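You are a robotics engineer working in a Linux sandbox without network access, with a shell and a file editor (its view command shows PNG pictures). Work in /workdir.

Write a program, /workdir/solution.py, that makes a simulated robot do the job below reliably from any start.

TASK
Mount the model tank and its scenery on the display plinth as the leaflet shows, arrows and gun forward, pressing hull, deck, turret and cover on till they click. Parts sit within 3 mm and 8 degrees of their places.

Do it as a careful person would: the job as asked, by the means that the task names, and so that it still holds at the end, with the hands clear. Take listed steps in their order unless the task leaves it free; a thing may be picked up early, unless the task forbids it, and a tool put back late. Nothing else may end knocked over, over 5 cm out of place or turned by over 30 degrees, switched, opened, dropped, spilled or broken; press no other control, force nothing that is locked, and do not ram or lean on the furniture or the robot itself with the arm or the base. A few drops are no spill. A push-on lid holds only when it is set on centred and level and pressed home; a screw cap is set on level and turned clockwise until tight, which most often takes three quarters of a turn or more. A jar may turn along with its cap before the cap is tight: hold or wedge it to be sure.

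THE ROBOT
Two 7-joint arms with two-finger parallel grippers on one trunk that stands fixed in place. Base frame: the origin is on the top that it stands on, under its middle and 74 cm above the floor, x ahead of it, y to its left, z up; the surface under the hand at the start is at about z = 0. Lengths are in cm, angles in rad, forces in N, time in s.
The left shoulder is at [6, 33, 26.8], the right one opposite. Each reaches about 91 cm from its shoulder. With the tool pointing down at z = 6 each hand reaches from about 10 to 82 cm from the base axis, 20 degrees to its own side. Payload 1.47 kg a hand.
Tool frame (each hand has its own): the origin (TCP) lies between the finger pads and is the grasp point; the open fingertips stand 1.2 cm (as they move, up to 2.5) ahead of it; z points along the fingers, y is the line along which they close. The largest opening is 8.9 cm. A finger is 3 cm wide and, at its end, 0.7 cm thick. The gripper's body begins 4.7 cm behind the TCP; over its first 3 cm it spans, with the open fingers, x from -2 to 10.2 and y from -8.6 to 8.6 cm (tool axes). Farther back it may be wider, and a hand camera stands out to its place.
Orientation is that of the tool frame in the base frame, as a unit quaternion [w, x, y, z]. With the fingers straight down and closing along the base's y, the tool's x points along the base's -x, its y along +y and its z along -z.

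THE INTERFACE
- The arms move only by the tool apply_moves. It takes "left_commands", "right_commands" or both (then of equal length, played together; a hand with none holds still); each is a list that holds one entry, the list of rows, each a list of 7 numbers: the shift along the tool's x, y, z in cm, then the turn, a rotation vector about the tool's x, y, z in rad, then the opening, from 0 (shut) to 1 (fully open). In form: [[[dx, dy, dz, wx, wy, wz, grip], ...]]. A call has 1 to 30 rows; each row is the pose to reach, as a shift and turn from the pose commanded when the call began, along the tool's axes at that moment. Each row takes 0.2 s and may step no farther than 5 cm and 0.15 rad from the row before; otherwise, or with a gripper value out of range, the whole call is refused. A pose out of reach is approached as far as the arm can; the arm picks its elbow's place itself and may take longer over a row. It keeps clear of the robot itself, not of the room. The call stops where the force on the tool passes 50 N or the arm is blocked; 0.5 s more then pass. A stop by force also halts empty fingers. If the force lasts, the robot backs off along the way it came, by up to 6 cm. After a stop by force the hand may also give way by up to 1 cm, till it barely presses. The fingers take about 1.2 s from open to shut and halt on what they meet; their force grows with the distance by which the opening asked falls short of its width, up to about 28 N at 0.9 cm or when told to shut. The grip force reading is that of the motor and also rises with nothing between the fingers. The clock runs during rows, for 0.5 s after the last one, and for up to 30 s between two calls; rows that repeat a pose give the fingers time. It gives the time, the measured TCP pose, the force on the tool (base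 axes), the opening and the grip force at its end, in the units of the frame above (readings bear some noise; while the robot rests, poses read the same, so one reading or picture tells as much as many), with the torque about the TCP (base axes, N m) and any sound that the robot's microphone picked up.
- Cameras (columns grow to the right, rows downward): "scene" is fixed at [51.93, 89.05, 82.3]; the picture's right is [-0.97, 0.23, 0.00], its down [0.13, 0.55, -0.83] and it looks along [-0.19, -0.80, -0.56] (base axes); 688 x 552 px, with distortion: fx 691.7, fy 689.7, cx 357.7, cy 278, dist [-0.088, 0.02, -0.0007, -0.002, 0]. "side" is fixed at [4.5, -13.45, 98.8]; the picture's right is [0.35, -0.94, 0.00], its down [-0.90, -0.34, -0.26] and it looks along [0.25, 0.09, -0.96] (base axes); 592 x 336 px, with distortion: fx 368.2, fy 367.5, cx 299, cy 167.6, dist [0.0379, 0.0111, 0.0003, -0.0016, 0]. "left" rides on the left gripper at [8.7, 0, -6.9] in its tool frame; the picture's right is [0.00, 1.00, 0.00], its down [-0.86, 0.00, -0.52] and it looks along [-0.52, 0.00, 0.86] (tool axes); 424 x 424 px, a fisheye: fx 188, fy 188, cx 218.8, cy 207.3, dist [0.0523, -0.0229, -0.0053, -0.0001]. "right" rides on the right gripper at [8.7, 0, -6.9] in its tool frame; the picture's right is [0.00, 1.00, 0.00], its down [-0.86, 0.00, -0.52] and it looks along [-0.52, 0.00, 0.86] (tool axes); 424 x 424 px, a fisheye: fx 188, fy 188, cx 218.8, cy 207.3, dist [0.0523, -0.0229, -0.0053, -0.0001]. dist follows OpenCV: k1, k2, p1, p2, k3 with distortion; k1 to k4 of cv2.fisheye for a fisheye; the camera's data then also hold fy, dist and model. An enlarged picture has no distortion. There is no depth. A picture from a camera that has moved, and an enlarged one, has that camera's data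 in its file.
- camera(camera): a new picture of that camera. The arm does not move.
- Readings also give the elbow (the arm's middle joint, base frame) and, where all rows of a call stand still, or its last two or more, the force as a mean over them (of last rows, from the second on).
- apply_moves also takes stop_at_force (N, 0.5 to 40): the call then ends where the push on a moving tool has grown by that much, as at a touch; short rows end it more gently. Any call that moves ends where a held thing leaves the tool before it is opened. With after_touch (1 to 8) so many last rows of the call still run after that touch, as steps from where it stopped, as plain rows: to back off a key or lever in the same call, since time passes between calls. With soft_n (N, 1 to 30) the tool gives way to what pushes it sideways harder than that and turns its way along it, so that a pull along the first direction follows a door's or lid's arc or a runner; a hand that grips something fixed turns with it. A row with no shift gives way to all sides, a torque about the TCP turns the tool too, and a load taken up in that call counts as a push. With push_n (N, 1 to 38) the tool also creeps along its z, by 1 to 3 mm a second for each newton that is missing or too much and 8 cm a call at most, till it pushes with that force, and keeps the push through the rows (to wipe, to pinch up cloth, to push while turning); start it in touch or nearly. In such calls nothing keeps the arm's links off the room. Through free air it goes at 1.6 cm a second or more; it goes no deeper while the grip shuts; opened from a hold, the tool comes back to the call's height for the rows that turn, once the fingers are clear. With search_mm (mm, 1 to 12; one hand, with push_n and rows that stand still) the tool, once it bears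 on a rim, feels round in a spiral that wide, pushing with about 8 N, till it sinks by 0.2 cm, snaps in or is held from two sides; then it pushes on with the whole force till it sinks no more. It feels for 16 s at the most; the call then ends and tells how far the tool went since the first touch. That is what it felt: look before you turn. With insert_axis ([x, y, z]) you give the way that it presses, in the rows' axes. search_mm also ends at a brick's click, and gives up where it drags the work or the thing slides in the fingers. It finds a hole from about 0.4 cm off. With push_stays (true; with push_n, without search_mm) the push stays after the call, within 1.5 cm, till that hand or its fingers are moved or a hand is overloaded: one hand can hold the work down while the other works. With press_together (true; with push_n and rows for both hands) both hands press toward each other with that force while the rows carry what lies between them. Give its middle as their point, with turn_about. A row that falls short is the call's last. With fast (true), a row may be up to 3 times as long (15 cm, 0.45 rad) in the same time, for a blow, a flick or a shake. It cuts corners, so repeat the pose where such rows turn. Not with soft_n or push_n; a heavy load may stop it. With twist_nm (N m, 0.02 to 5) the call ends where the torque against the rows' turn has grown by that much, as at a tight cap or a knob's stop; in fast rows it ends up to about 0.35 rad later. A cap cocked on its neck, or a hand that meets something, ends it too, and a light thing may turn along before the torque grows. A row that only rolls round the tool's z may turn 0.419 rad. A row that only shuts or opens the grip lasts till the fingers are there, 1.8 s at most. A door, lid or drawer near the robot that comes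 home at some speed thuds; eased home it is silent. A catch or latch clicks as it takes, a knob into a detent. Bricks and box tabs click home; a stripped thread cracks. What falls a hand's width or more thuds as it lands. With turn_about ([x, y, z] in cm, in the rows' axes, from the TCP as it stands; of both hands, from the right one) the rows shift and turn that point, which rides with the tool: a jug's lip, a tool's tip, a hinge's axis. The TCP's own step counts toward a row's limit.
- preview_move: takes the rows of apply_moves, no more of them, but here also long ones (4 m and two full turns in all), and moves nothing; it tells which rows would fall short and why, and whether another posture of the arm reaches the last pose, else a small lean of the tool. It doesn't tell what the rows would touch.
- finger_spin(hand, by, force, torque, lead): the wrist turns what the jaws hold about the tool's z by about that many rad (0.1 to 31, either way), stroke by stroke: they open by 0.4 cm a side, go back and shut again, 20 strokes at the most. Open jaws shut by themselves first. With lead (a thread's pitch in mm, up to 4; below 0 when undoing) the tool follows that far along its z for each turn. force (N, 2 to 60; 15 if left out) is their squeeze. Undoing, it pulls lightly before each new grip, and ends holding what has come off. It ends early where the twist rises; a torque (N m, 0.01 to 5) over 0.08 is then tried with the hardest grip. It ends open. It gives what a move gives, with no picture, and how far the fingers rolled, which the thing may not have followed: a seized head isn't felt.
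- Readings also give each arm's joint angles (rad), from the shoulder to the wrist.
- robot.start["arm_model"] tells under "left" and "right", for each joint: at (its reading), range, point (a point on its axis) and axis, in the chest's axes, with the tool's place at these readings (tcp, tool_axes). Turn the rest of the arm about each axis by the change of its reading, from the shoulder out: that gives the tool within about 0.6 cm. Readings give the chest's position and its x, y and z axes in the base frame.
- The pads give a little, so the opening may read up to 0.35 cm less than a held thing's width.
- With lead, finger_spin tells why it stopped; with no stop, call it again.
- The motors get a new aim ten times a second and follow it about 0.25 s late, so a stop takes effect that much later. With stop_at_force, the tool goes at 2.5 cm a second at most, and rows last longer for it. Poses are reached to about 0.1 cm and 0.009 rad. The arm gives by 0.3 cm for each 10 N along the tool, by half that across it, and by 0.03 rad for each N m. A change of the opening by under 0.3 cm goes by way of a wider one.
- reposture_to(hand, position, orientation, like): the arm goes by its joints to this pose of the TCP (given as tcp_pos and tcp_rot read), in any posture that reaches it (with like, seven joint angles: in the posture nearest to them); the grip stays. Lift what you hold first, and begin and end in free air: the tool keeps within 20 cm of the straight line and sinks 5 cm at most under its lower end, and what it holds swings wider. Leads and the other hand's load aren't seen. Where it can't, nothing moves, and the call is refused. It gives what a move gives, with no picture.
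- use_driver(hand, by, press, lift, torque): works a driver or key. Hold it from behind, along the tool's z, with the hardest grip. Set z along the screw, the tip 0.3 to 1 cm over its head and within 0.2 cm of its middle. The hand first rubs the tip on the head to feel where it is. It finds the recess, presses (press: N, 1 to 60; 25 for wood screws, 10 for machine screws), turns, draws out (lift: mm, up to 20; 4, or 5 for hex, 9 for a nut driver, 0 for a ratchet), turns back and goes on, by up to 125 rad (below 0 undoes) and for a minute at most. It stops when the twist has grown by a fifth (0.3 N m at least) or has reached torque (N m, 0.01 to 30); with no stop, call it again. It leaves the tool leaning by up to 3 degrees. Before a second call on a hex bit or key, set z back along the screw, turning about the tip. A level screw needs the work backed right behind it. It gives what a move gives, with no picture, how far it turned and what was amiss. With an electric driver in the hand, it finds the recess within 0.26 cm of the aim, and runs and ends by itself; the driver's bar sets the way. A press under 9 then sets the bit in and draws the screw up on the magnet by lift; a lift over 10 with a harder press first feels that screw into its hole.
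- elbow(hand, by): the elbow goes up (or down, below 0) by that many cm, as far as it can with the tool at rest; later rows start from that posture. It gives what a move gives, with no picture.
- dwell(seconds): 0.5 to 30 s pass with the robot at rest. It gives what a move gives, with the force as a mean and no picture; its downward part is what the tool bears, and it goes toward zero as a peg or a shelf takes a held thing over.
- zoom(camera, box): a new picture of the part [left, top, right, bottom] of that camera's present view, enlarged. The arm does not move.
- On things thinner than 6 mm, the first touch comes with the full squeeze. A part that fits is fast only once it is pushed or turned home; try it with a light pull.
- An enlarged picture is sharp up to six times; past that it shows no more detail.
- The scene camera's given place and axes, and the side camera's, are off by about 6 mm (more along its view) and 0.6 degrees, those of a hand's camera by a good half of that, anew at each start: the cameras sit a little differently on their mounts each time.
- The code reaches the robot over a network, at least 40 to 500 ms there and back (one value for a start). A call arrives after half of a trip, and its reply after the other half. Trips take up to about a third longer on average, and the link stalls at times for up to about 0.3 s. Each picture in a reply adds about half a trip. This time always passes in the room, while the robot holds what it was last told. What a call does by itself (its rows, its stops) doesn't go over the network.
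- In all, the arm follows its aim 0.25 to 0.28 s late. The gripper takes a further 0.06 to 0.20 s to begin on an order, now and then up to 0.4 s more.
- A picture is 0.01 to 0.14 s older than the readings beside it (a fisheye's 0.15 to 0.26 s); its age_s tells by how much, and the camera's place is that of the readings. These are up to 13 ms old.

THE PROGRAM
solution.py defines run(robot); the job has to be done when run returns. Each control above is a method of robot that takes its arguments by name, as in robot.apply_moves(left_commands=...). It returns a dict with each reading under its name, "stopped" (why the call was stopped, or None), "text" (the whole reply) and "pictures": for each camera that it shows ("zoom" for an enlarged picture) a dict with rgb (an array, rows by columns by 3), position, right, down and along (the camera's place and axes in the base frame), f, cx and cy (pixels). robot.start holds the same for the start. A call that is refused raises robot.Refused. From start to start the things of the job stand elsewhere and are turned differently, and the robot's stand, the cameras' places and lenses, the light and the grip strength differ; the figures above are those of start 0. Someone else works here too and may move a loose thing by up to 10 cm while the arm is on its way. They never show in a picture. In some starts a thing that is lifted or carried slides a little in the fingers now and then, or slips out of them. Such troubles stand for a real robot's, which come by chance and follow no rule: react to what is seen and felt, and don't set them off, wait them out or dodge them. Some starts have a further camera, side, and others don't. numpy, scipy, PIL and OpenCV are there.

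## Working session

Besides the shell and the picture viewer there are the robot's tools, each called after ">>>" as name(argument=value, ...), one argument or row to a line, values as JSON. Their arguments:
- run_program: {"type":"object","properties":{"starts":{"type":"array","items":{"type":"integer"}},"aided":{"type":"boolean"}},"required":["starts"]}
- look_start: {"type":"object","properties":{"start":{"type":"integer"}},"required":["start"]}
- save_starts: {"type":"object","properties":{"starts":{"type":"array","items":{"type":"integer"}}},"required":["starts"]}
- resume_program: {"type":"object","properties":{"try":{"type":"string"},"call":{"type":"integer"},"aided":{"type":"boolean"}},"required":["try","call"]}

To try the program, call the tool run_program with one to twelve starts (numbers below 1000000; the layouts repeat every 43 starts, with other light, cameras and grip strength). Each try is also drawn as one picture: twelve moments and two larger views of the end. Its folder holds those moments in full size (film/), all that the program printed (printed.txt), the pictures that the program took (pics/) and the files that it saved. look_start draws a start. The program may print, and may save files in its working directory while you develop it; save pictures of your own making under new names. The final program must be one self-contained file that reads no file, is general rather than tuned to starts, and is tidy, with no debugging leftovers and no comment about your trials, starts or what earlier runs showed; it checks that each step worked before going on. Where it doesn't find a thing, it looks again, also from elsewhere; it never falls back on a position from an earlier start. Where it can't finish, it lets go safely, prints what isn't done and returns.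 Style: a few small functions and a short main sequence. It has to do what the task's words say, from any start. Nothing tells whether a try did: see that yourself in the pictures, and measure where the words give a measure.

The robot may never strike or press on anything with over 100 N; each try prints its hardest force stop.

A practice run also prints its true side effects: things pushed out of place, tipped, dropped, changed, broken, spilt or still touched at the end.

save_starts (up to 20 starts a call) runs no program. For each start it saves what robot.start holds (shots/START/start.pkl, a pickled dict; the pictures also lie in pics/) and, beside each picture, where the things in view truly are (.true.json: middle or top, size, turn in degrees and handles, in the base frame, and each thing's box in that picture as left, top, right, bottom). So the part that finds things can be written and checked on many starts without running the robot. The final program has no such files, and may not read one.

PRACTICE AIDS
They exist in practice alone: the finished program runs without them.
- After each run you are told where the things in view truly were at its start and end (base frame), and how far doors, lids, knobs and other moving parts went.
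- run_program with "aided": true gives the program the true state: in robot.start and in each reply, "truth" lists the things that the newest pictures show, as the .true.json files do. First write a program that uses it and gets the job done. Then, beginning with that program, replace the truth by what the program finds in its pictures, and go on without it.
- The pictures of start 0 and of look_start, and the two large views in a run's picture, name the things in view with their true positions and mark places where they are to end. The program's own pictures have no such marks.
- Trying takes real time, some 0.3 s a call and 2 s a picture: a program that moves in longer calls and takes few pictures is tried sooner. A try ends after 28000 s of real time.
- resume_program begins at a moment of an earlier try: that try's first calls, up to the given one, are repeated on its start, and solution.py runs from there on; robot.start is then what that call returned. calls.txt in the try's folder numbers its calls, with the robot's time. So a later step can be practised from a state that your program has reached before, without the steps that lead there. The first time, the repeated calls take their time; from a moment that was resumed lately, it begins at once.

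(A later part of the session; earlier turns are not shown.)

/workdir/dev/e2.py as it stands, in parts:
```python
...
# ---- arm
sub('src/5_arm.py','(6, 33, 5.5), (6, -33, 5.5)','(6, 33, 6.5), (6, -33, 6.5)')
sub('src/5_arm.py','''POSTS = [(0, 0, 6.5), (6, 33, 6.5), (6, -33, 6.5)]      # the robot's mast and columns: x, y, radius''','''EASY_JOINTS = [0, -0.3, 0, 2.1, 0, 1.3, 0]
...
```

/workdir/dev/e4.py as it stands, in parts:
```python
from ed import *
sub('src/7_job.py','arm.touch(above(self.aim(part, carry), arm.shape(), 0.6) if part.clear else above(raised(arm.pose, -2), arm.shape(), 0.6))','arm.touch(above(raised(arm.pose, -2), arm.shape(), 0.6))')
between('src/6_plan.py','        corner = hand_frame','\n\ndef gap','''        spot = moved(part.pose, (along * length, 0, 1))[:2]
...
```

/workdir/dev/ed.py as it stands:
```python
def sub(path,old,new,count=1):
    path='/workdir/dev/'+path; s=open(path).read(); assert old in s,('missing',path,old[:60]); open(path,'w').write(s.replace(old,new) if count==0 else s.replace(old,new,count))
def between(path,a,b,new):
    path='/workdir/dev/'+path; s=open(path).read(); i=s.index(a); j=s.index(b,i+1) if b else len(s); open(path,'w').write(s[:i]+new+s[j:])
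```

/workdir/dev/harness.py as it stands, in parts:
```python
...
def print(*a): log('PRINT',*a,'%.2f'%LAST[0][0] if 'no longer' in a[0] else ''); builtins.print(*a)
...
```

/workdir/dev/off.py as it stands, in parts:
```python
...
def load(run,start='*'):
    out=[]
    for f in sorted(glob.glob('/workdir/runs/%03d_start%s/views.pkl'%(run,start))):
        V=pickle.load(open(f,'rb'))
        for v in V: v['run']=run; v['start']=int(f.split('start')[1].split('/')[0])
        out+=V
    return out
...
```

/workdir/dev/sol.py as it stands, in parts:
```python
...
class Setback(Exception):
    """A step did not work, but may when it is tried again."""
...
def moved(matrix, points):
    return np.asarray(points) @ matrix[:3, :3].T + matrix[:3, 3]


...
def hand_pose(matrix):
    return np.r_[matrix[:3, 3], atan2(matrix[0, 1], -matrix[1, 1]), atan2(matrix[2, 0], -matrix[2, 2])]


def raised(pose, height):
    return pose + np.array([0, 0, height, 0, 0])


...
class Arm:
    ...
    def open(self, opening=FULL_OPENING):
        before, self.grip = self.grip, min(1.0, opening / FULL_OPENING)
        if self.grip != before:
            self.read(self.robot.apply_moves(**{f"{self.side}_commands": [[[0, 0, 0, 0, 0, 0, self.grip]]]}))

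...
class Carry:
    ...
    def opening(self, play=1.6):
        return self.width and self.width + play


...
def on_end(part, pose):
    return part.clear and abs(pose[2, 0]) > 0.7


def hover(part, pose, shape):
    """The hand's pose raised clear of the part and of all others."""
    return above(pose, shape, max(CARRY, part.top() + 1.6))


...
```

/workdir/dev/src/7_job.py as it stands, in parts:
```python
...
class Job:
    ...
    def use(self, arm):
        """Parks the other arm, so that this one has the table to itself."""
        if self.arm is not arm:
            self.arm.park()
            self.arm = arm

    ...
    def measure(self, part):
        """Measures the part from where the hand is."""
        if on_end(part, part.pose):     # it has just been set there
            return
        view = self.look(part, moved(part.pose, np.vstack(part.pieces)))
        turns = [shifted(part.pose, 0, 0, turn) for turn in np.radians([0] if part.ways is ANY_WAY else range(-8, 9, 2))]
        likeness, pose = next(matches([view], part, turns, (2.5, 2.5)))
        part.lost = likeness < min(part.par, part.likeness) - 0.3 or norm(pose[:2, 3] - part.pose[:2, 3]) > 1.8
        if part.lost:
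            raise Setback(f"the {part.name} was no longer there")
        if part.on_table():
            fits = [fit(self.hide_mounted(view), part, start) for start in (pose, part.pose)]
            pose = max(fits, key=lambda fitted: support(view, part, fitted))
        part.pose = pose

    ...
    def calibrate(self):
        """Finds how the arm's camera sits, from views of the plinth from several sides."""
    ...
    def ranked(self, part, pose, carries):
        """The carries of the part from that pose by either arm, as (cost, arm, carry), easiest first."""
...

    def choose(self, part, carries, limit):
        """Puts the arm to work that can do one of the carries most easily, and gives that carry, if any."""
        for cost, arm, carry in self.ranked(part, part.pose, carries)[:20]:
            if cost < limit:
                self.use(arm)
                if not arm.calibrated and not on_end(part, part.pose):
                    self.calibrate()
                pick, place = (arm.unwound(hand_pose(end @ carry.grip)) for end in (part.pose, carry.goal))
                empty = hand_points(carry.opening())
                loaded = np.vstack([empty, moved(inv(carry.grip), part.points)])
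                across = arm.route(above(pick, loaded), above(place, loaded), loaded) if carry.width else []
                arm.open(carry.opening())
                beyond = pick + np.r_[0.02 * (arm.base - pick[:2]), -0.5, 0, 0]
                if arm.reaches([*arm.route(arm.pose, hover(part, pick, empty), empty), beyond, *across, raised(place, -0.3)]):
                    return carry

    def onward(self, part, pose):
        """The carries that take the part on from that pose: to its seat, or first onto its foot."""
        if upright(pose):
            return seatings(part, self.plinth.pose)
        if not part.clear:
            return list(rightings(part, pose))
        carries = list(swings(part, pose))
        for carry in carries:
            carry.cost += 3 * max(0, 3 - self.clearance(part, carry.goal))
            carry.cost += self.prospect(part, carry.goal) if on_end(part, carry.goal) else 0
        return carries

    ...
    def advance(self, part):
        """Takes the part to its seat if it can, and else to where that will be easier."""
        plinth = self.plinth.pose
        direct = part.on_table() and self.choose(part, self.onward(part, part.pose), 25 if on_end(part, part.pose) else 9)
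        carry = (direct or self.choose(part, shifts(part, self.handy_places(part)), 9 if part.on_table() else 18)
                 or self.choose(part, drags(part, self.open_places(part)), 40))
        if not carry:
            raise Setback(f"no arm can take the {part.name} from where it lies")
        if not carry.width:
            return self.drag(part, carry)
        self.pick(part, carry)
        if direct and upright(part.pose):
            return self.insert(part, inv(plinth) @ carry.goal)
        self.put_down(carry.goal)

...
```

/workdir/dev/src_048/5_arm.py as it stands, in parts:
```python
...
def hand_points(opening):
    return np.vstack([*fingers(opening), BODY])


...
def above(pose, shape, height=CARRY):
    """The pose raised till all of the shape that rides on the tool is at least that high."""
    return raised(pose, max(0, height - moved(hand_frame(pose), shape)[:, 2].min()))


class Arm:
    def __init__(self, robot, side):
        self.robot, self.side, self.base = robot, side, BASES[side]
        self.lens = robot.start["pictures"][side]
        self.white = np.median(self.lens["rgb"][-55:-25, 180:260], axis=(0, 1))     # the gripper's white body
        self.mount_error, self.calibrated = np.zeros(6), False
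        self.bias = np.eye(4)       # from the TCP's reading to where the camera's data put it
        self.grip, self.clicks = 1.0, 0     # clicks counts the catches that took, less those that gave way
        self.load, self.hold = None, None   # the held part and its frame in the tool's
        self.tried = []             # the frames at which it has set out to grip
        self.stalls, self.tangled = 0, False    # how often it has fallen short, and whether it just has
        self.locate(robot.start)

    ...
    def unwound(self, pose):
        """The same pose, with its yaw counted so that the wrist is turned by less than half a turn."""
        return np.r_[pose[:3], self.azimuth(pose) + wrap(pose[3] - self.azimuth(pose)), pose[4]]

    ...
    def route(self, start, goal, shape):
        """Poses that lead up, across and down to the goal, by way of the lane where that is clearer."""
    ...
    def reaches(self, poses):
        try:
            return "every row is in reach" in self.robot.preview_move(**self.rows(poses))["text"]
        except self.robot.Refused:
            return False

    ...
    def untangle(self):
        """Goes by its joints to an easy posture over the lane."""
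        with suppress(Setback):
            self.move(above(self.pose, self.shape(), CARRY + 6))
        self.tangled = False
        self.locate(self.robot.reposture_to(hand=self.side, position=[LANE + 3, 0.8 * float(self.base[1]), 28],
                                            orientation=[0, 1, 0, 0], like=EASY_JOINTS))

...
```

```bash
cd /workdir/dev; cat src/1_geometry.py src/2_kit.py src/3_vision.py
```

```text
"""Mounts the model tank and its scenery on the display plinth.

Parts are found by colour and outline with the hand cameras, gripped across their sides and lowered
into their seats by touch. Lengths are in cm and angles in rad. A frame is a 4 x 4 matrix. A hand's
pose is (x, y, z, yaw, tilt): yaw is the side on which its camera is, and tilt raises the camera.
"""
from contextlib import suppress
from dataclasses import dataclass
from itertools import combinations_with_replacement, islice, product
from math import atan2, cos, pi, sin, sqrt

import cv2
import numpy as np
from numpy.linalg import inv, norm
from scipy.ndimage import gaussian_filter1d, map_coordinates
from scipy.optimize import least_squares
from scipy.spatial.transform import Rotation


class Setback(Exception):
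    """A step did not work, but may when it is tried again."""


# ---------------------------------------------------------------- geometry

def frame(x=0.0, y=0.0, z=0.0, yaw=0.0, pitch=0.0, roll=0.0):
    matrix = np.eye(4)
    matrix[:3, :3] = Rotation.from_euler("ZYX", [yaw, pitch, roll]).as_matrix()
    matrix[:3, 3] = x, y, z
    return matrix


def nudge(change):
    """The frame of a shift and a rotation vector."""
    matrix = np.eye(4)
    matrix[:3, :3] = cv2.Rodrigues(np.array(change[3:], float))[0]
    matrix[:3, 3] = change[:3]
    return matrix


def change_of(matrix):
    return np.r_[matrix[:3, 3], Rotation.from_matrix(matrix[:3, :3]).as_rotvec()]


def moved(matrix, points):
    return np.asarray(points) @ matrix[:3, :3].T + matrix[:3, 3]


def hand_frame(pose):
    return frame(*pose[:4], -pose[4], pi)


def hand_pose(matrix):
    return np.r_[matrix[:3, 3], atan2(matrix[0, 1], -matrix[1, 1]), atan2(matrix[2, 0], -matrix[2, 2])]


def raised(pose, height):
    return pose + np.array([0, 0, height, 0, 0])


def wrap(angle):
    return (angle + pi) % (2 * pi) - pi


def difference(pose, other):
    return np.r_[pose[:3] - other[:3], wrap(pose[3:] - other[3:])]


def mirrored(*points):
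    return np.r_[points, np.multiply(points, [1, -1, 1])].astype(float)


def box(length, width, low, high, x=0.0, y=0.0):
    return np.array(list(product((x - length / 2, x + length / 2), (y - width / 2, y + width / 2), (low, high))))


def lathe(*rings, x=0.0):
    """A round body, given by (radius, height) pairs."""
    return np.array([(x + r * cos(a), r * sin(a), z) for r, z in rings for a in np.arange(20) * pi / 10])


# ---------------------------------------------------------------- the kit

ONE_WAY = [(0, 0), (pi, pi)]
EITHER_WAY = list(product((0, pi), repeat=2))
ANY_WAY = list(product(np.arange(8) * pi / 4, (pi / 2, -pi / 2)))

# Colours are RGB as shares of the table's.
TABLE, RIM, BLACK, SAND = (1, 1, 1), (0.55, 0.55, 0.55), (0.38, 0.37, 0.35), (0.92, 0.76, 0.51)
BRICK, MORTAR, BRASS, YELLOW = (0.59, 0.33, 0.26), (0.9, 0.71, 0.6), (0.86, 0.7, 0.34), (1.3, 1.07, 0.3)
BLUE, FIR, OLIVE, SOOT = (0.29, 0.43, 0.69), (0.21, 0.42, 0.21), (0.33, 0.35, 0.3), (0.25, 0.25, 0.25)
GREEN, GRILLE, LETTERING, GLASS = (0.45, 0.54, 0.39), (0.35, 0.4, 0.31), (0.6, 0.5, 0.28), (0.966, 1.035, 1)


@dataclass(eq=False)
class Part:
    """A part in its own frame: the origin is under its middle, and its front is toward -x."""
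    name: str
    pieces: list                # convex point sets that make up its outline
    paints: list                # (point set, colour) pairs that draw it, in this order
    tint: tuple                 # RGB weights under which it is brighter than its surroundings
    seat: tuple = (0, 0, 0)     # its place in the plinth's frame
    depth: float = 0.0          # how far it sinks into its seat
    width: float = 0.0          # between the fingers
    grip: float = 0.0           # height of the fingertips over its foot
    ways: list = None           # the hand's yaw on the part and over the plinth
    clicks: bool = False
    clear: bool = False
    falls: tuple = ()           # pitch and roll, in degrees, at which it can lie on its side
    solids: list = None         # the room that it takes up, where that is more than the pieces
    par: float = 0.87           # the likeness at which a find is sure
    pose: np.ndarray = None     # where it was last seen
    likeness: float = 0.0       # how well it matched there
    known: bool = False         # it has been found at some time
    lost: bool = True           # it has to be looked for
    tries: int = 0

    def __post_init__(self):
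        self.solids = self.solids or self.pieces
        self.points = np.vstack(self.solids)
        self.spots = np.vstack([list(product(*map(np.linspace, s.min(0), s.max(0), (7, 3, 2)))) for s in self.solids])
        self.radius = norm(self.points[:, :2], axis=1).max()
        self.colour = self.paints[len(self.pieces) - 1][1]

    def was_near(self, pose):
        return self.known and norm(pose[:2, 3] - self.pose[:2, 3]) < 18

    def lying(self, pitch, roll):
        """Its frame when it lies on the table, turned by so many degrees."""
        turn = frame(0, 0, 0, 0, *np.radians([pitch, roll]))
        return frame(*-turn[:2, 2], -moved(turn, self.points)[:, 2].min()) @ turn

    def rests(self):
        """The frames in which it may lie; at first it stands."""
        return [np.eye(4), *(self.lying(*fall) for fall in self.falls * self.known)]

    def on_table(self):
        rests = *self.rests(), *(self.lying(pitch, 0) for pitch in (90, 180, 270))
        return any(np.allclose(self.pose[2], rest[2]) for rest in rests)

    def top(self):
        return moved(self.pose, self.points)[:, 2].max()


def painted(colour, *pieces):
    return [(piece, colour) for piece in pieces]


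def arrow(tip, z):
    return painted(YELLOW, mirrored((tip, 0, z), (tip + 1.38, 0.81, z)), box(1.7, 0.68, z, z, x=tip + 2.15))


def make_kit():
    """The plinth, and then the parts in the order of the leaflet."""
    base, ground = box(20.4, 6.4, 0, 1), box(19.31, 5.32, 1.1, 1.8)
    wall = [box(3.6, 1, 0, 0.4), *(box(3.47 - 0.475 * i, 0.69, 0.4, 1.555 + 0.239 * i) for i in range(4))]
    plate = [box(4.6, 0.8, 0, 0.4), box(4.6, 0.5, 0.4, 1.85)]
    drums = [box(2, 1.6, 0, 0.4), *(lathe((0.429, 0.4), (0.429, 1.72), x=x) for x in (-0.457, 0.457))]
    tree = [lathe((0.8, 0), (0.8, 0.4)), lathe((0.95, 0.7), (0.95, 1.4), (0.72, 2.4), (0.03, 4.2))]
    hull = [box(9.82, 4.1, 1.65, 1.8),
            mirrored((-5, 2, 1.4), (4.85, 2, 1.4), (-5, 2, 0.85), (4.85, 2, 0.85), (-3.7, 2, 0), (3.5, 2, 0))]
    deck = [mirrored((-4.92, 2.03, 0.33), (4.92, 2.03, 0.33), (-3.35, 1.94, 1), (4.84, 1.94, 1)), box(8.7, 2.5, 0, 0.3)]
    octagon = [(-2.34, 0.69), (-1.33, 1.66), (1.12, 1.66), (2.34, 1.245)]
    turret = [mirrored(*[(x, y, z) for x, y in octagon for z in (0.35, 1.2)]), box(5.9, 0.22, 0.8, 1, x=-5.25)]
    sight, rim = box(0.25, 0.25, 1.5, 1.5, -1.15, 0.68), box(19.8, 5.8, 0, 0.15)
    case = box(19.8, 5.8, 0, 5.8)
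    bars = [bar * (side, side, 1) for bar in (box(20, 0.4, 0, 0.3, y=2.8), box(0.4, 6, 0, 0.3, x=9.8)) for side in (1, -1)]
    return [
        Part("plinth", [ground], [(base, BLACK), (ground, SAND), *arrow(-1.61, 1.8)], (0.5, 0.5, -1),
             solids=[base, ground]),
        Part("wall", wall, [*painted(BRICK, *wall), (box(2.8, 0.6, 2.1, 2.1), MORTAR)], (1, -0.7, -0.7),
             (-7.2, 1.7, 1.3), 0.5, 0.71, 0.75, EITHER_WAY, falls=((0, 95),), par=0.82),
        Part("name plate", plate, [*painted(BRASS, *plate), (box(3.8, 0, 0.85, 1.4), LETTERING)], (0.5, 0.5, -1.2),
             (-6.9, -1.8, 1.3), 0.5, 0.53, 0.75, EITHER_WAY, falls=((0, 96),), par=0.82),
        Part("drums", drums, painted(BLUE, *drums), (-1, -0.3, 1),
             (7.99, -1.33, 1.3), 0.5, 0.83, 0.75, EITHER_WAY, falls=((0, 106), (95, 0))),
        Part("tree", tree, list(zip(tree, (SAND, FIR))), (-0.4, 0.2, -0.6),
             (8.1, 1.3, 1.3), 0.5, 2.0, 0.7, ANY_WAY, falls=((0, 99),)),
        Part("hull", hull, painted(OLIVE, *hull) + arrow(-2.77, 0.63), (-0.4, 0, -0.4),
             (0.85, 0, 1.8), 0.25, 4.09, 0.6, ONE_WAY, clicks=True),
        Part("deck", deck, [*painted(GREEN, *deck), (box(2.4, 3, 1, 1, x=3.2), GRILLE)], (-0.5, 1, -0.8),
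             (0.85, 0, 3.27), 0.3, 3.96, 0.48, ONE_WAY, clicks=True),
        Part("turret", turret, [*painted(GREEN, *turret), (sight, SOOT)], (-0.5, 1, -0.8),
             (0.63, 0, 3.9), 0.37, 3.43, 0.48, ONE_WAY, clicks=True,
             solids=[turret[0], box(5.9, 1.6, 0.35, 1.2, x=-5.25), box(2, 2, 0, 1.5)]),
        Part("cover", [rim], [(case, GLASS), *painted(RIM, *bars)], (-0.3, -0.3, -0.3),
             (0, 0, 1), 0.8, 5.82, 3.0, EITHER_WAY, clicks=True, clear=True,
             falls=((0, 90), (0, 180)), solids=[case], par=0.68),
    ]


# ---------------------------------------------------------------- measuring by outline

MOUNT = np.array([[0, -0.8557, -0.5175, 8.673], [1, 0, 0, 0], [0, -0.5175, 0.8557, -6.917], [0, 0, 0, 1]])
CAST = (0.96, 0.99, 1)  # the table's hue beside white


def project(lens, camera, points):
    seen = (points - camera[:3, 3]) @ camera[:3, :3]
    if lens.get("model") == "fisheye":
        off_axis = np.hypot(seen[..., :1], seen[..., 1:2]) + 1e-9
        angle = np.arctan2(off_axis, seen[..., 2:])
        scale = angle * np.polyval([*lens["dist"][::-1], 1], angle ** 2) / off_axis
    else:
        scale = 1 / np.maximum(seen[..., 2:], 0.5)
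    return seen[..., :2] * scale * lens["f"] + [lens["cx"], lens["cy"]]


def zoom_box(lens, camera, points):
    """The box in the fisheye picture whose enlargement, which is free of distortion, shows the points."""
    rays = np.clip(project(dict(f=1, cx=0, cy=0), camera, points), (-1.6, -1.4), (1.6, 0.8))
    middle, half = (rays.min(0) + rays.max(0)) / 2, max(0.19, np.ptp(rays, axis=0).max() / 2 + 0.08)
    square = np.array([[(middle[0] + x, middle[1] + y, 1) for x in (-half, half)] for y in (-half, half)])
    corners = project(lens, np.eye(4), square)
    edges = corners[:, 0, 0].max(), corners[0, :, 1].max(), corners[:, 1, 0].min(), corners[1, :, 1].min()
    return [int(edge) for edge in np.clip(np.add(edges, (-2, -2, 3, 3)), 0, lens["rgb"].shape[0] - 1)]


class View:
    """A picture of a hand's camera, with a mask of what is hidden in it and a drawing of what is expected."""

    def __init__(self, picture, white, mount_error):
        self.picture, self.mount_error = picture, mount_error
        self.rgb = (picture["rgb"] / white / CAST).astype(np.float32)
        self.nominal = np.eye(4)
        self.nominal[:3] = np.transpose([picture[key] for key in ("right", "down", "along", "position")])
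        self.eye, self.hand = self.nominal[:3, 3], self.nominal @ inv(MOUNT)
        self.hidden, self.backdrop = np.zeros(self.rgb.shape[:2], np.uint8), np.ones_like(self.rgb)
        if picture.get("model") == "fisheye":
            self.hidden = cv2.dilate(cv2.erode(np.uint8(picture["rgb"].max(2) < 12), np.ones((5, 5))), np.ones((15, 15)))

    def hide(self, pieces):
        self.hidden |= cv2.dilate(self.mask(pieces), np.ones((15, 15)))

    def project(self, points):
        return project(self.picture, self.nominal @ nudge(self.mount_error), points)

    def mask(self, pieces):
        mask = np.zeros(self.rgb.shape[:2], np.uint8)
        for piece in pieces:
            fill(mask, self.project(piece), 1)
        return mask


def fill(image, pixels, value):
    cv2.fillConvexPoly(image, cv2.convexHull(np.round(pixels * 16).astype(np.int32)), value, shift=4)


def outline(view, part, pose):
    """Points of the part that lie on its visible outline, with their outward directions in the picture."""
    points, normals = [], []
    for piece in part.pieces:
        pixels = view.project(moved(pose, piece))
        corners = cv2.convexHull(pixels.astype(np.float32), returnPoints=False).ravel()
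        for i, j in zip(corners, np.roll(corners, -1)):
            side = pixels[j] - pixels[i]
            count = int(np.clip(norm(side) / 3, 1, 300))
            points.extend(piece[i] + np.outer((np.arange(count) + 0.5) / count, piece[j] - piece[i]))
            normals.extend([side[::-1] * [1, -1] / (norm(side) + 1e-9)] * count)
    points, normals = np.array(points), np.array(normals)
    covered = view.mask([moved(pose, piece) for piece in part.pieces]) | view.hidden
    covered = np.pad(covered[5:-5, 5:-5], 5, constant_values=1)
    beside = view.project(moved(pose, points)) + 2 * normals
    visible = map_coordinates(covered, beside.T[::-1], order=0, cval=1) == 0
    return points[visible], normals[visible]


def nearest_edges(view, part, pose, reach):
    """Pairs the outline with the edges within `reach` pixels, and tells which of those are distinct."""
    points, normals = outline(view, part, pose)
    if len(points) < 20:
        raise Setback(f"the {part.name} went out of sight")
    contrast = cv2.GaussianBlur(view.rgb, (0, 0), 0.7)
    contrast = (np.log(0.2 + contrast) if reach > 3 else contrast) @ part.tint   # the log hides shading but shifts edges
    steps = np.arange(-reach - 3, reach + 3.1, 0.5)
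    pixels = view.project(moved(pose, points))
    lines = pixels[:, None] + steps[:, None] * normals[:, None]
    fall = -gaussian_filter1d(map_coordinates(contrast, lines.T[::-1], order=1, mode="nearest").T, 2, order=1)
    peak = (fall * np.exp(-0.5 * (steps / reach) ** 2))[:, 6:-6].argmax(1) + 6
    before, at, after = (fall[np.arange(len(peak)), peak + i] for i in (-1, 0, 1))
    offset = steps[peak] + np.clip(0.25 * (before - after) / np.minimum(before - 2 * at + after, -1e-9), -0.5, 0.5)
    distinct = (at > np.maximum(before, after)) & (at > max(0.006, 0.25 * np.median(at)))
    return points, normals, pixels + offset[:, None] * normals, distinct


def misfit(view, pose, edges):
    points, normals, pixels, distinct = edges
    return ((view.project(moved(pose, points)) - pixels) * normals).sum(1)[distinct]


def shifted(pose, x, y, yaw):
    """The pose slid over the table and turned on the spot."""
    return frame(*(pose[:3, 3] + (x, y, 0)), yaw) @ frame(*-pose[:3, 3]) @ pose


def solve(errors, count, reach):
    """The small amounts that do away with most of the errors; those that are far out count little."""
    def softened(amounts):
        sizes = errors(amounts) / scale
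        return np.r_[scale * np.sign(sizes) * np.sqrt(np.log1p(sizes ** 2)), 10 * amounts]

    scale = max(0.7, reach / 4)
    return least_squares(softened, np.zeros(count), x_scale="jac", max_nfev=15).x


def fit(view, part, pose):
    """The pose near the given one at which the part's outline lies on the picture's edges."""
    pixels_per_cm = view.picture["f"] / norm(pose[:3, 3] - view.eye)
    for reach in np.geomspace(np.clip(0.3 * pixels_per_cm, 6, 16), 3, 4).round():
        edges = nearest_edges(view, part, pose, reach)
        pose = shifted(pose, *solve(lambda x: misfit(view, shifted(pose, *x), edges), 3, reach))
    return pose


def support(view, part, pose):
    """The share of the outline that the picture bears out."""
    edges = nearest_edges(view, part, pose, 4)
    return (abs(misfit(view, pose, edges)) < 2).sum() / len(edges[0])


def fit_mount(views, part, pose):
    """Finds a part's pose together with the mount error that several views of it share."""
    mount_error = views[0].mount_error
    for reach in (24, 14, 8, 5, 3):
        edges = [nearest_edges(view, part, pose, reach) for view in views]
        so_far = mount_error.copy()

        def errors(x):
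            mount_error[:] = so_far + x[3:]
            trial = shifted(pose, *x[:3])
            return np.concatenate([*map(misfit, views, [trial] * len(views), edges), mount_error[3:] / 0.005])

        amounts = solve(errors, 9, reach)
        mount_error[:] = so_far + amounts[3:]
        pose = shifted(pose, *amounts[:3])
    return pose
```

```bash
cd /workdir/dev; cat src/4_search.py src/6_plan.py; cat ed.py lg.py tr.py ck.py r5.py
```

```text
# ---------------------------------------------------------------- finding by colour

OPPONENTS = np.array([[0.25, 2.4, 0.6], [0.25, -3.3, 0.6], [0.25, 0.9, -1.2]], np.float32)


def signature(rgb):
    """Brightness, redness and yellowness on a log scale, with strong ones damped; all are zero for the table."""
    signs = np.log((rgb + 0.1) / 1.1) @ OPPONENTS
    return signs / np.sqrt(1 + 0.4 * (signs ** 2).sum(-1, keepdims=True))


def overhead(view, part, grid, cell):
    """The signatures at a level grid of points, and how well each of them is seen."""
    pixels = view.project(grid).astype(np.float32)
    blur = 0.01 + 0.3 * np.median(norm(np.diff(pixels, axis=0), axis=2))
    rgb = cv2.remap(cv2.GaussianBlur(view.rgb, (0, 0), blur), pixels, None, cv2.INTER_LINEAR)
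    seen = cv2.remap(1 - view.hidden, pixels, None, cv2.INTER_NEAREST).astype(np.float32)
    table = cv2.morphologyEx(rgb[..., 2], cv2.MORPH_CLOSE, np.ones((int(8 / cell) | 1,) * 2))
    signs = signature(rgb / np.maximum(table, 0.45)[..., None])
    if part.clear:  # all that shows of it is a thin rim and a faint green tinge
        rim = cv2.morphologyEx(signs[..., 0], cv2.MORPH_BLACKHAT, np.ones((int(1 / cell) | 1,) * 2))
        tinge = np.median(np.r_[0, signs[seen > 0, 1]]) - cv2.medianBlur(signs[..., 1], 5)
        signs = np.dstack([-0.35 * np.clip((rim - 0.012) / 0.04, 0, 1),
                           np.float32(np.interp(tinge, (0.01, 0.03, 0.1, 0.15), (0, -0.18, -0.18, 0))),
                           0.3 * norm(signs, axis=2)])
    else:           # hues that the part does not have count less
        hues = signature(np.float32([colour for _, colour in part.paints]))
        kinship = (signs @ hues.T / norm(hues, axis=1)).max(2) / (norm(signs, axis=2) + 1e-6)
        signs *= np.clip(4 * kinship - 2.7, 0.55, 1)[..., None]
    backdrop = cv2.remap(view.backdrop, pixels, None, cv2.INTER_NEAREST, borderValue=TABLE)
    before = (backdrop != TABLE).any(2)     # there, only a change from the expected colour to the part's counts
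    hue, behind = signature(np.float32(part.colour)), signature(backdrop[before])
    apart = norm(hue - behind, axis=1) + 1e-6
    share = (norm(signs[before] - behind, axis=1) - norm(signs[before] - hue, axis=1)) / apart
    signs[before] = np.outer(np.clip(0.5 + share, 0, 1), hue)
    seen[before] *= (apart > 0.17) & (not part.clear)
    return signs * seen[..., None], seen


def drawing(view, part, pose, middle, radius, cell):
    """How the part at that pose would look on the grid round `middle`, and the area that it spans."""
    eye, count = view.eye, 2 * radius + 1
    rgb, area = np.ones((3 * count, 3 * count, 3), np.float32), np.zeros((count, count), np.float32)
    for piece, colour in part.paints:
        rays = moved(pose, piece) - eye
        cells = (eye + rays * (middle[2] - eye[2]) / rays[:, 2:] - middle)[:, :2] / cell + radius
        fill(rgb, 3 * cells + 1, colour)
        fill(area, cells, 1)
    margin = cv2.getStructuringElement(cv2.MORPH_ELLIPSE, (2 * int(1.3 / cell) + 1,) * 2)
    return signature(cv2.blur(rgb, (5, 5))[1::3, 1::3]), cv2.dilate(area, margin)


def matches(views, part, poses, reach):
    """Slides drawings of the part at these poses over the table. Yields likeness (up to 1) and pose, best first."""
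    middle = np.r_[poses[0][:2, 3], moved(poses[0], part.pieces[-1])[:, 2].mean()]
    size = norm(np.vstack(part.pieces), axis=1).max() + 2
    cell = 0.25 if reach[0] > 10 else size / 60
    radius = int(size / cell)
    xs, ys = (np.arange(-int(r / cell) - radius, int(r / cell) + radius + 1) * cell for r in reach)
    likeness = np.zeros((len(poses), len(ys) - 2 * radius, len(xs) - 2 * radius), np.float32)
    for view in views:
        signs, seen = overhead(view, part, middle + np.stack(np.meshgrid(xs, ys, 0), -1)[:, :, 0], cell)
        weights = np.dstack([0.3 + 0.7 * seen, (signs ** 2).sum(2)])
        for k, pose in enumerate(poses):
            drawn, area = drawing(view, part, pose, middle, radius, cell)
            likeness[k] += (2 * cv2.matchTemplate(signs, drawn, cv2.TM_CCORR)
                            / cv2.matchTemplate(weights, np.dstack([(drawn ** 2).sum(2), area]), cv2.TM_CCORR))
    while True:
        k, j, i = np.unravel_index(likeness.argmax(), likeness.shape)
        yield likeness[k, j, i] / len(views), shifted(poses[k], xs[i + radius], ys[j + radius], 0)
        likeness[:, max(0, j - radius):j + radius, max(0, i - radius):i + radius] = 0


def settled(views, part, pose):
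    """The best match that is found by raising and tilting the part from that pose."""
    changes = np.array(list(product((0, -1, 1), repeat=4))) * (0.5, 0.25, 0.17, 0.1)
    for step in (1, 1, 1, 0.5, 0.5, 0.25):
        poses = [frame(z=z) @ pose @ nudge([0, 0, 0, *turn]) for z, *turn in step * changes]
        likeness, pose = next(matches(views, part, [p for p in poses if moved(p, part.points)[:, 2].min() > -0.2], (1, 1)))
    return likeness, pose


def shows_top(views, part, pose):
    """Tells whether the mark on the part's top is there."""
    mark, colour = part.paints[len(part.pieces)]
    due, shares = signature(np.float32(colour)) - signature(np.float32(part.colour)), []
    for view in views:
        fitted, signs = fit(view, part, pose), signature(view.rgb)
        on_mark, on_body = (signs[view.mask([moved(fitted, piece)]) > 0] for piece in (mark, part.pieces[0]))
        shares.append((on_mark.mean(0) - np.median(on_body, axis=0)) @ due / (due @ due))
    return np.mean(shares) > 0.35


def all_ways(part, place, levels=(0,), turns=72):
    """The poses in which the part may lie at that place."""
    return [frame(*place, level, turn * 2 * pi / turns) @ rest
            for level in levels for rest in part.rests() for turn in range(turns)]


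def sweep(view, part):
    """The likeliest places of the part in the strip of the table under a lookout."""
    return matches([view], part, all_ways(part, (28, view.eye[1] - 3), turns=48), (22 if part.clear else 32, 17))


# ---------------------------------------------------------------- ways to carry a part

TILTS = np.radians([0, 12, -12, 22, -22, 32, -30, 42])


@dataclass(eq=False)
class Carry:
    """One way to take a part somewhere."""
    grip: np.ndarray    # the hand's frame in the part's
    width: float        # zero where the shut fingers drag the part
    goal: np.ndarray    # the part's frame at the end
    cost: float

    def opening(self, play=1.6):
        return self.width and self.width + play


def upright(pose):
    return pose[2, 2] > 0.7


def on_side(pose):
    return abs(pose[2, 2]) <= 0.7


def on_end(part, pose):
    return part.clear and abs(pose[2, 0]) > 0.7


def hover(part, pose, shape):
    """The hand's pose raised clear of the part and of all others."""
    return above(pose, shape, max(CARRY, part.top() + 1.6))


def level_under(part, pose):
    """The level frame under the part; if that lies on its side, x points toward its top."""
    heading = pose[:2, 2] if on_side(pose) else pose[:2, 0]
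    return frame(*moved(pose, (0, 0, 1))[:2], moved(pose, part.points)[:, 2].min(), atan2(*heading[::-1]))


def grasp(height, width, yaw, tilt):
    """The hand's frame over the origin, with the lowest finger corner at that height."""
    return hand_frame((0, 0, height + 1.5 * abs(sin(tilt)) + fingertip(width) * cos(tilt), yaw, tilt))


def seatings(part, plinth):
    """The ways to carry a standing part to its seat."""
    return [Carry(grasp(part.grip, part.width, yaw, tilt), part.width, plinth @ frame(*part.seat, seat_yaw - yaw), 6 * abs(tilt))
            for (yaw, seat_yaw), tilt in product(part.ways, TILTS)]


def rightings(part, pose):
    """The ways to stand a lying part up: the hand comes in low, grips it and swings over.

    A part that is upside down is set on its end, leaning so that it tips onto its foot.
    """
    middle, turn = moved(pose, (0, 0, part.grip if part.clicks else 1.2)), np.arccos(max(pose[2, 2], -0.38))
    for side, lean in product([0] if on_side(pose) else [0, pi], np.radians([64, 56])):
        level = level_under(part, pose) @ frame(yaw=side)
        goal = level @ frame(pitch=-turn) @ inv(level) @ pose
        goal[:3, 3] += level[:3, 3] - level_under(part, goal)[:3, 3]
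        hand = hand_frame((*middle, atan2(-level[1, 0], -level[0, 0]), lean))
        width = np.ptp(moved(inv(hand) @ pose, part.points)[:, 1])
        slide = 1.5 - (middle[2] - level[2, 3] - 0.12) / sin(lean)
        if goal[2, 3] < 6:      # not on the tip of the gun
            yield Carry(inv(pose) @ hand @ frame(slide, 0, -fingertip(width)), width, goal, 4.5 - 4 * lean)


def swings(part, pose):
    """The ways to give the cover a quarter turn: from its side or its top onto an end, and from there onto its foot."""
    middle = part.points.mean(0)
    for face, yaw, turn in product(range(1 if on_end(part, pose) else 4), (0, pi), range(8)):
        grip = frame(*middle, roll=face * pi / 2) @ frame(*-middle) @ grasp(part.grip, part.width, yaw, pi / 4)
        if (pose @ grip)[2, 2] < -0.5:
            goal = hand_frame((0, 0, 0, turn * pi / 4, -hand_pose(pose @ grip)[4])) @ inv(grip)
            goal[:3, 3] += *moved(pose - goal, middle)[:2], -moved(goal, part.points)[:, 2].min()
            yield Carry(grip, part.width, goal, 0)


def shifts(part, goals):
    """The ways to carry the part, as it lies, to one of these (cost, frame) pairs."""
    lie = inv(level_under(part, part.pose)) @ part.pose
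    height = 3.6 if part.clear else max(0.12, moved(lie, box(0, part.width, part.grip, 2 * part.grip))[:, 2].min())
    for yaw, tilt in product(np.arange(0, 2 * pi, pi if on_side(lie) and not part.clicks else pi / 2), TILTS):
        usual = not on_side(lie) and abs(sin(yaw)) < 0.5
        across = moved(frame(yaw=-yaw) @ lie, part.points)[:, 1]
        if np.ptp(across) < 7:
            width = part.width if usual else np.ptp(across)
            grip = inv(lie) @ grasp(height, width, yaw, tilt) @ frame(y=-(across.min() + across.max()) / 2)
            yield from (Carry(grip, width, goal, cost + 6 * abs(tilt) + 0.5 * (not usual)) for cost, goal in goals)


def drags(part, goals):
    """The ways to drag the part by its top to one of these (cost, frame) pairs."""
    length = np.ptp(part.solids[0][:, 0])
    for along, yaw, tilt in product((0, -0.33, 0.33), np.arange(8) * pi / 4, np.radians([12, -22, 42])):
        spot = moved(part.pose, (along * length, 0, part.points[:, 2].mean()))[:2]
        grip = inv(part.pose) @ hand_frame((*spot, part.top(), yaw, tilt)) @ frame(1.5 * np.sign(tilt), 0, -fingertip(0))
        for cost, goal in goals:
            leading = along * part.pose[:3, 0] @ (goal - part.pose)[:3, 3]
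            yield Carry(grip, 0, goal, cost + 2 * abs(tilt) + 7 * abs(along) - leading)


def gap(points, solid):
    """How far the points keep from the box round a solid; below zero if they enter it."""
    return np.maximum(solid.min(0) - points, points - solid.max(0)).max(1).min()


def sub(path,old,new,count=1):
    path='/workdir/dev/'+path; s=open(path).read(); assert old in s,('missing',path,old[:60]); open(path,'w').write(s.replace(old,new) if count==0 else s.replace(old,new,count))
def between(path,a,b,new):
    path='/workdir/dev/'+path; s=open(path).read(); i=s.index(a); j=s.index(b,i+1) if b else len(s); open(path,'w').write(s[:i]+new+s[j:])
import sys,glob,re
# compact log view: lg.py run [starts] ; env V=1 for more
import os
pat=os.environ.get('P','PRINT|CRASH|Error|GAVE|HEARD|stopped|SHORT|END|LOW|put_down|WARN')
for st in (sys.argv[2:] or ['*']):
  for f in sorted(glob.glob('/workdir/runs/%03d_start%s/log.txt'%(int(sys.argv[1]),st)),key=lambda f:int(f.split('start')[1].split('/')[0])):
    L=open(f).read().split('\n'); cur=None; n={}
    for l in L:
        if '=====' in l: cur=l.split('===== ')[1].split(' t ')[0][-5:]
        if ' wiggle ' in l: n[cur]=n.get(cur,0)+1
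    print('##',f.split('/')[-2],'wiggles',' '.join('%s:%d'%x for x in n.items()))
    seen={}
    for l in L:
        key=re.sub(r'[-\d\s.,]','',l)[:22]; seen[key]=seen.get(key,0)+1
        if re.search(pat,l) and seen[key]<=int(os.environ.get('N',2)): print('  ',re.sub(' +',' ',l)[:int(os.environ.get('W',170))])
import sys,glob,re
# story of setbacks
for f in sorted(glob.glob('/workdir/runs/%03d_start%s/log.txt'%(int(sys.argv[1]),sys.argv[2] if len(sys.argv)>2 else '*'))):
    o=f.split('/')[-2]; on=0
    for l in open(f):
        if '=====' in l: on=0
        if 'DROP' in l: o+='\n  '+l.strip()+':'; on=1
        elif 'PRINT Setback' in l and not (on and 'slipped' in l and o.endswith(':')): o+=('' if on else '\n  ')+' <'+l.split('Setback: the ')[-1].strip()[:34]+l.split()[0]+'>'; on=1
        elif on and 'inspect' in l:
            m=re.search(r"\] ([-\d.]+) ",l[8:]); t=re.search(r"'(up|lying)', \(\[.*?, (\S+)\], \S+, (\d+)",l); e=re.search(r"'err', \[(.*)\]",l)
            o+=' i'+m[1][1:]+(':%s/t%s/z%s'%(t[1][0],t[3],t[2]) if t else ':ok' if e and max(abs(float(x)) for x in e[1].split(',')[:3])<.8 else ':x')
        elif on and 'put_down' in l: o+=' put(t%s)'%re.search(r'\], \S+, (\d+), \[',l)[1]
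        elif 'DRAGGED' in l: o+=' drag(t%s)'%re.search(r'\], \S+, (\d+), \[',l)[1]
        elif on and 'DONE' in l: o+=' DONE'
        elif 'GAVE' in l or 'CRASH' in l or 'leant' in l: o+=' '+l.strip()[:40]
    print('\n'.join(x[:420] for x in o.split('\n')))
import sys,glob,re
# one line per part: touches (t height), wiggles (w), clicks
for f in sorted(glob.glob('/workdir/runs/%03d_start%s/log.txt'%(int(sys.argv[1]),sys.argv[2] if len(sys.argv)>2 else '*'))):
    o=f.split('/')[-2]; c=0
    for l in open(f):
        if '=====' in l: o+=' | '+l.split('===== ')[1].split(' t ')[0][-5:]+':'
        m=re.search(r'touch (\S+) \[.*?\] (-?\d+)',l); w=re.search(r'wiggle (\d+) (\S+) (-?\d+)',l)
        if m: o+=' t'+m[1].replace('0.','.')
        if w: o+=' w'+w[2].replace('0.','.')
        if 'PRESSED' in l: o+='P'
        if 'light grip' in l: o+=' g'+l.split()[-1]
        if 'pop' in l: o+=' POP'
        if 'measure plinth' in l: o+=' ^'
        k=int(m[2]) if m else int(w[3]) if w else c
        if k>c: o+='!'
        c=k
    print(o[:int(sys.argv[3]) if len(sys.argv)>3 else 520])
from off import *
import os,random
from multiprocessing import Pool
if not os.path.exists('plm.pkl'):
    D=[v for r in (47,50) for v in load(r) if v['load'] and v['stack'][-3:-1]==['measure','look'] or v['load'] and 'measure' in v['stack']]
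    pickle.dump(D,open('plm.pkl','wb'))
D=pickle.load(open('plm.pkl','rb'))
print(len(D),[((360-v['pic']['cy'])/v['pic']['f']) for v in D if v['start']==110 and v['call']==138])
def one(v):
    K=make_kit(); P=K[0]; T=true_pose(v,'plinth'); seats={}
    for q in K[1:-1]:
        t=true_pose(v,q.name)
        if t is not None and norm((inv(T)@t)[:3,3]-q.seat)<.5: seats[q]=inv(T)@t
    P.paints=P.paints+[(moved(s,p),c) for q,s in seats.items() for p,c in q.paints]
    out=[]; rng=random.Random(v['call'])
    for d in (0.3,rng.uniform(2,5),rng.uniform(5,10)):
        a=rng.choice([0,pi,rng.uniform(0,7)]); prior=T@frame(d*cos(a),d*sin(a)); w=mkview(v)
        w.hidden[max(0,int(w.picture['cy']+.62*w.picture['f'])):]=1
        l,p=next(matches([w],P,[shifted(prior,0,0,t) for t in np.radians(range(-8,9,2))],(2.5,2.5)))
        w.hide([moved(prior@s,x) for q,s in seats.items() for x in q.pieces])
        try: f=max([fit(w,P,x) for x in (p,prior)],key=lambda x:support(w,P,x)); s=support(w,P,f)
        except Setback: f,s=p,0
        out.append([l,norm((p-prior)[:2,3]),s,norm((f-T)[:2,3])])
    return out
R=np.array(Pool(2).map(one,D)); pickle.dump(R,open('/tmp/R.pkl','wb'))
print(np.percentile(R[:,0],[0,3,10,50,97,100],axis=0).T)
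B=R[:,1:].reshape(-1,4); B=B[(B[:,1]<1.8)&(B[:,3]>.4)]; print(len(B)); print(B[np.argsort(-B[:,0])][:14])
```

```bash
cd /workdir/dev; python3 -c "
import pickle,numpy as np
np.set_printoptions(precision=2,suppress=True)
R=pickle.load(open('/tmp/R.pkl','rb')); print(R.shape)
print(np.sort(R[:,0,0])[:12])
B=R[:,1:].reshape(-1,4); n=len(B); B=B[(B[:,1]<1.8)&(B[:,3]>.4)]
for t in (.4,.45,.5,.57): print(t,(B[:,0]>t).sum(),n,(R[:,0,0]<t).sum())
"; grep -l "MOVED display plinth" ../runs/*/log.txt | wc -l; grep -h "MOVED display plinth" ../runs/0[34]*/log.txt | cut -c1-140 | head -20; ls ../runs | wc -l; cat mode.py; cat off.py
```

```text
(107, 3, 4)
[0.44 0.45 0.49 0.59 0.6  0.62 0.63 0.63 0.65 0.65 0.65 0.65]
0.4 5 214 0
0.45 4 214 1
0.5 2 214 3
0.57 2 214 3
50
[102] MOVED display plinth [15.2, -11.3, 1.2] 155.0 -> [15.3, -11.5, 1.2] 155.0 0
[103] MOVED display plinth [15.3, -11.5, 1.2] 155.0 -> [15.3, -11.3, 1.2] 155.0 0
[125] MOVED display plinth [15.3, -11.4, 1.2] 155.0 -> [15.5, -11.5, 1.2] 155.0 0
[165] MOVED display plinth [15.5, -11.5, 1.2] 155.0 -> [15.6, -11.7, 1.2] 155.0 0
[79] MOVED display plinth [19.4, -0.6, 1.2] -179.0 -> [19.6, -0.7, 1.2] -180.0 0
[125] MOVED display plinth [19.8, -0.7, 1.2] -180.0 -> [19.8, -0.5, 1.2] 180.0 0
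[257] MOVED display plinth [20.3, -0.6, 1.2] 179.0 -> [20.4, -0.8, 1.2] 179.0 0
[217] MOVED display plinth [18.1, -11.2, 1.2] 54.0 -> [18.0, -11.5, 1.2] 53.0 0
[238] MOVED display plinth [18.0, -11.4, 1.2] 54.0 -> [18.0, -11.6, 1.2] 54.0 0
[240] MOVED display plinth [18.0, -11.6, 1.2] 54.0 -> [18.2, -11.5, 1.2] 54.0 0
[258] MOVED display plinth [18.3, -11.6, 1.2] 55.0 -> [18.2, -11.8, 1.2] 55.0 0
[260] MOVED display plinth [18.2, -11.7, 1.2] 55.0 -> [18.4, -11.6, 1.2] 55.0 0
[332] MOVED display plinth [18.5, -11.7, 1.2] 58.0 -> [18.6, -11.9, 1.2] 58.0 0
[205] MOVED display plinth [21.9, -2.2, 1.2] 172.0 -> [21.7, -2.2, 1.2] 173.0 0
[256] MOVED display plinth [21.9, -2.3, 1.2] 172.0 -> [22.2, -2.3, 1.2] 172.0 0
[258] MOVED display plinth [22.2, -2.3, 1.2] 172.0 -> [23.0, -2.4, 1.2] 172.0 0
[267] MOVED display plinth [23.0, -2.4, 1.2] 172.0 -> [23.2, -2.5, 1.2] 172.0 0
[269] MOVED display plinth [23.2, -2.5, 1.2] 172.0 -> [24.0, -2.5, 1.2] 171.0 0
[278] MOVED display plinth [24.0, -2.5, 1.2] 171.0 -> [24.4, -2.5, 1.2] 171.0 0
[280] MOVED display plinth [24.4, -2.5, 1.2] 171.0 -> [25.2, -2.7, 1.2] 171.0 0
148

LAY=[None]
def setup(j,r,*a):
    LAY[0]=layout()
    if LAY[0] in DROPS: j.parts[:]=j.parts[4:]
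wrap_method(Job,'__init__',setup)
FLIPS=(0,1,2,3,5,8,9,10); DROPS=(34,38); KS=[4,5,6,7]
VICTIMS=lambda r:['cover']
import sys,pickle,glob; sys.path.insert(0,'/workdir/dev')
from sol import *
np.set_printoptions(precision=3,suppress=True,linewidth=200)
TN={'plinth':'display plinth','wall':'miniature brick wall','name plate':'name plate','drums':'miniature oil drums','tree':'miniature fir tree','hull':'tracked lower hull','deck':'model deck','turret':'model turret','cover':'clear display cover'}
KIT={p.name:p for p in make_kit()}
def load(run,start='*'):
    out=[]
    for f in sorted(glob.glob('/workdir/runs/%03d_start%s/views.pkl'%(run,start))):
        V=pickle.load(open(f,'rb'))
        for v in V: v['run']=run; v['start']=int(f.split('start')[1].split('/')[0])
        out+=V
    return out
WH={}
def white(v):
    k=v['run'],v['start'],v['side']
    if k not in WH: WH[k]=np.median(cv2.imread('/workdir/runs/%03d_start%d/pics/000_%s.png'%k)[-55:-25,180:260,::-1],axis=(0,1))
    return WH[k]
def mkview(v,err=None,load=True):
    p=dict(v['pic'],rgb=cv2.imdecode(v['pic']['rgb'],-1))
    hid=[moved(v['hold'],q) for q in KIT[v['load']].pieces] if load and v['load'] and v['load']!='cover' else []
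    w=View(p,white(v),v['err'] if err is None else err); w.hide([moved(w.hand,q) for q in (*fingers(v['opening']),*hid)]); return w
def true_pose(v,name):
    t=v['truth'].get(TN[name])
    if t is None: return None
    return frame(*t['centre'][:2],t['foot_top_z'][0] if t['foot_top_z'][0]>.3 else 0,np.radians(t['yaw']))@frame({'hull':.08,'turret':2.9}.get(name,0))
def brief(T): return np.r_[T[:3,3],np.degrees(Rotation.from_matrix(T[:3,:3]).as_euler('ZYX'))].round(3)
def draw(view,items=(),text='',sc=1.0,gain=1.2):
    im=cv2.resize(np.clip(view.rgb[...,::-1]*170*gain,0,255).astype(np.uint8),None,fx=sc,fy=sc,interpolation=cv2.INTER_CUBIC if sc>1 else cv2.INTER_AREA)
    for part,pose in items:
        pts,n=outline(view,part,pose)
        for q in view.project(moved(pose,pts))[::2]: cv2.circle(im,tuple(np.round(((q+.5)*sc-.5)*16).astype(int).tolist()),10,(255,0,255),-1,cv2.LINE_AA,4)
    cv2.putText(im,text,(3,13),0,.45,(0,255,255))
    return im
def sheet(ims,cols,out='/workdir/dev/t.png'):
    ims=list(ims); h=max(i.shape[0] for i in ims); w=max(i.shape[1] for i in ims)
    ims=[cv2.copyMakeBorder(i,0,h-i.shape[0],0,w-i.shape[1],0) for i in ims]
    while len(ims)%cols: ims.append(ims[0]*0)
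    cv2.imwrite(out,np.vstack([np.hstack(ims[i:i+cols]) for i in range(0,len(ims),cols)]))
```

```bash
cd /workdir/dev; cat > /tmp/e.py <<'EOF'
from ed import *
between('src/7_job.py','    def choose(self','    def onward(self','''    def within_reach(self, part, carry):
        """Tells whether the arm at work gets through the carry from its present posture."""
        arm, empty = self.arm, hand_points(carry.opening())
        pick, place = (arm.unwound(hand_pose(end @ carry.grip)) for end in (part.pose, carry.goal))
        loaded = np.vstack([empty, moved(inv(carry.grip), part.points)])
        across = arm.route(above(pick, loaded), above(place, loaded), loaded) if carry.width else []
        beyond = pick + np.r_[0.02 * (arm.base - pick[:2]), -0.5, 0, 0]
        return arm.reaches([*arm.route(arm.pose, hover(part, pick, empty), empty), beyond, *across, raised(place, -0.3)])

    def choose(self, part, carries, limit):
        """Puts the arm to work that can do one of the carries most easily, and gives that carry, if any."""
        options = [(arm, carry) for cost, arm, carry in self.ranked(part, part.pose, carries)[:20] if cost < limit]
        for misses, (arm, carry) in enumerate(options[:3] + options):
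            self.use(arm)
            if not on_end(part, part.pose):     # else the arm keeps near, since the part stands tall
                if misses == 3 or arm.tangled:
                    arm.untangle()
                if not arm.calibrated:
                    self.calibrate()
            arm.open(carry.opening())
            if self.within_reach(part, carry):
                return carry
            arm.tried.append(part.pose @ carry.grip)

''')
sub('src/7_job.py','''        if not carry:
            raise Setback(f"no arm''','''        if not carry:
            self.arm.tangled = True
            raise Setback(f"no arm''')
sub('src/7_job.py','''        part.lost = likeness < min(part.par, part.likeness) - 0.3 or norm(pose[:2, 3] - part.pose[:2, 3]) > 1.8
        if part.lost:
            raise Setback(f"the {part.name} was no longer there")''','''        least = min(part.par, part.likeness) - (0.44 if self.arm.load else 0.3)     # a load blocks much of the view
        part.lost = likeness < least or norm(pose[:2, 3] - part.pose[:2, 3]) > 1.8
        if part.lost:
            raise Setback(f"the {part.name} did not show at the expected place")''')
sub('src/4_search.py','''        shares.append((on_mark''','''        if len(on_mark):
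            shares.append((on_mark''')
sub('src/4_search.py','return np.mean(shares) > 0.35','return not shares or np.mean(shares) > 0.35')
sub('src/5_arm.py','''# the frames at which it has set out to grip''','''# the frames at which it has meant to grip''')
EOF
PYTHONPATH=. python3 /tmp/e.py; sed -i 's/^        w.hidden\[max.*$/        w.hidden[max(0,int(w.picture["cy"]+float(os.environ.get("H",9))*w.picture["f"])):]=1/' r5.py; ./build.sh harness.py; H=9 python3 r5.py | head -8;  H=.74 python3 r5.py | head -8
```

```text
1266 sol.py
107 [0.762835609985869]
[[0.493 0.586 0.649 0.743 0.931 0.944]
 [0.    0.037 0.203 0.287 0.454 0.609]
 [0.422 0.551 0.65  0.789 0.909 0.934]
 [0.015 0.027 0.037 0.091 0.225 0.3  ]]
8
[[0.726 0.812 0.646 4.579]
 [0.637 1.42  0.512 4.58 ]
107 [0.762835609985869]
[[0.539 0.594 0.649 0.743 0.931 0.944]
 [0.    0.037 0.203 0.287 0.454 0.609]
 [0.422 0.581 0.665 0.789 0.909 0.934]
 [0.015 0.027 0.037 0.091 0.215 0.3  ]]
8
[[0.726 0.812 0.646 4.579]
 [0.637 1.42  0.512 4.58 ]
```

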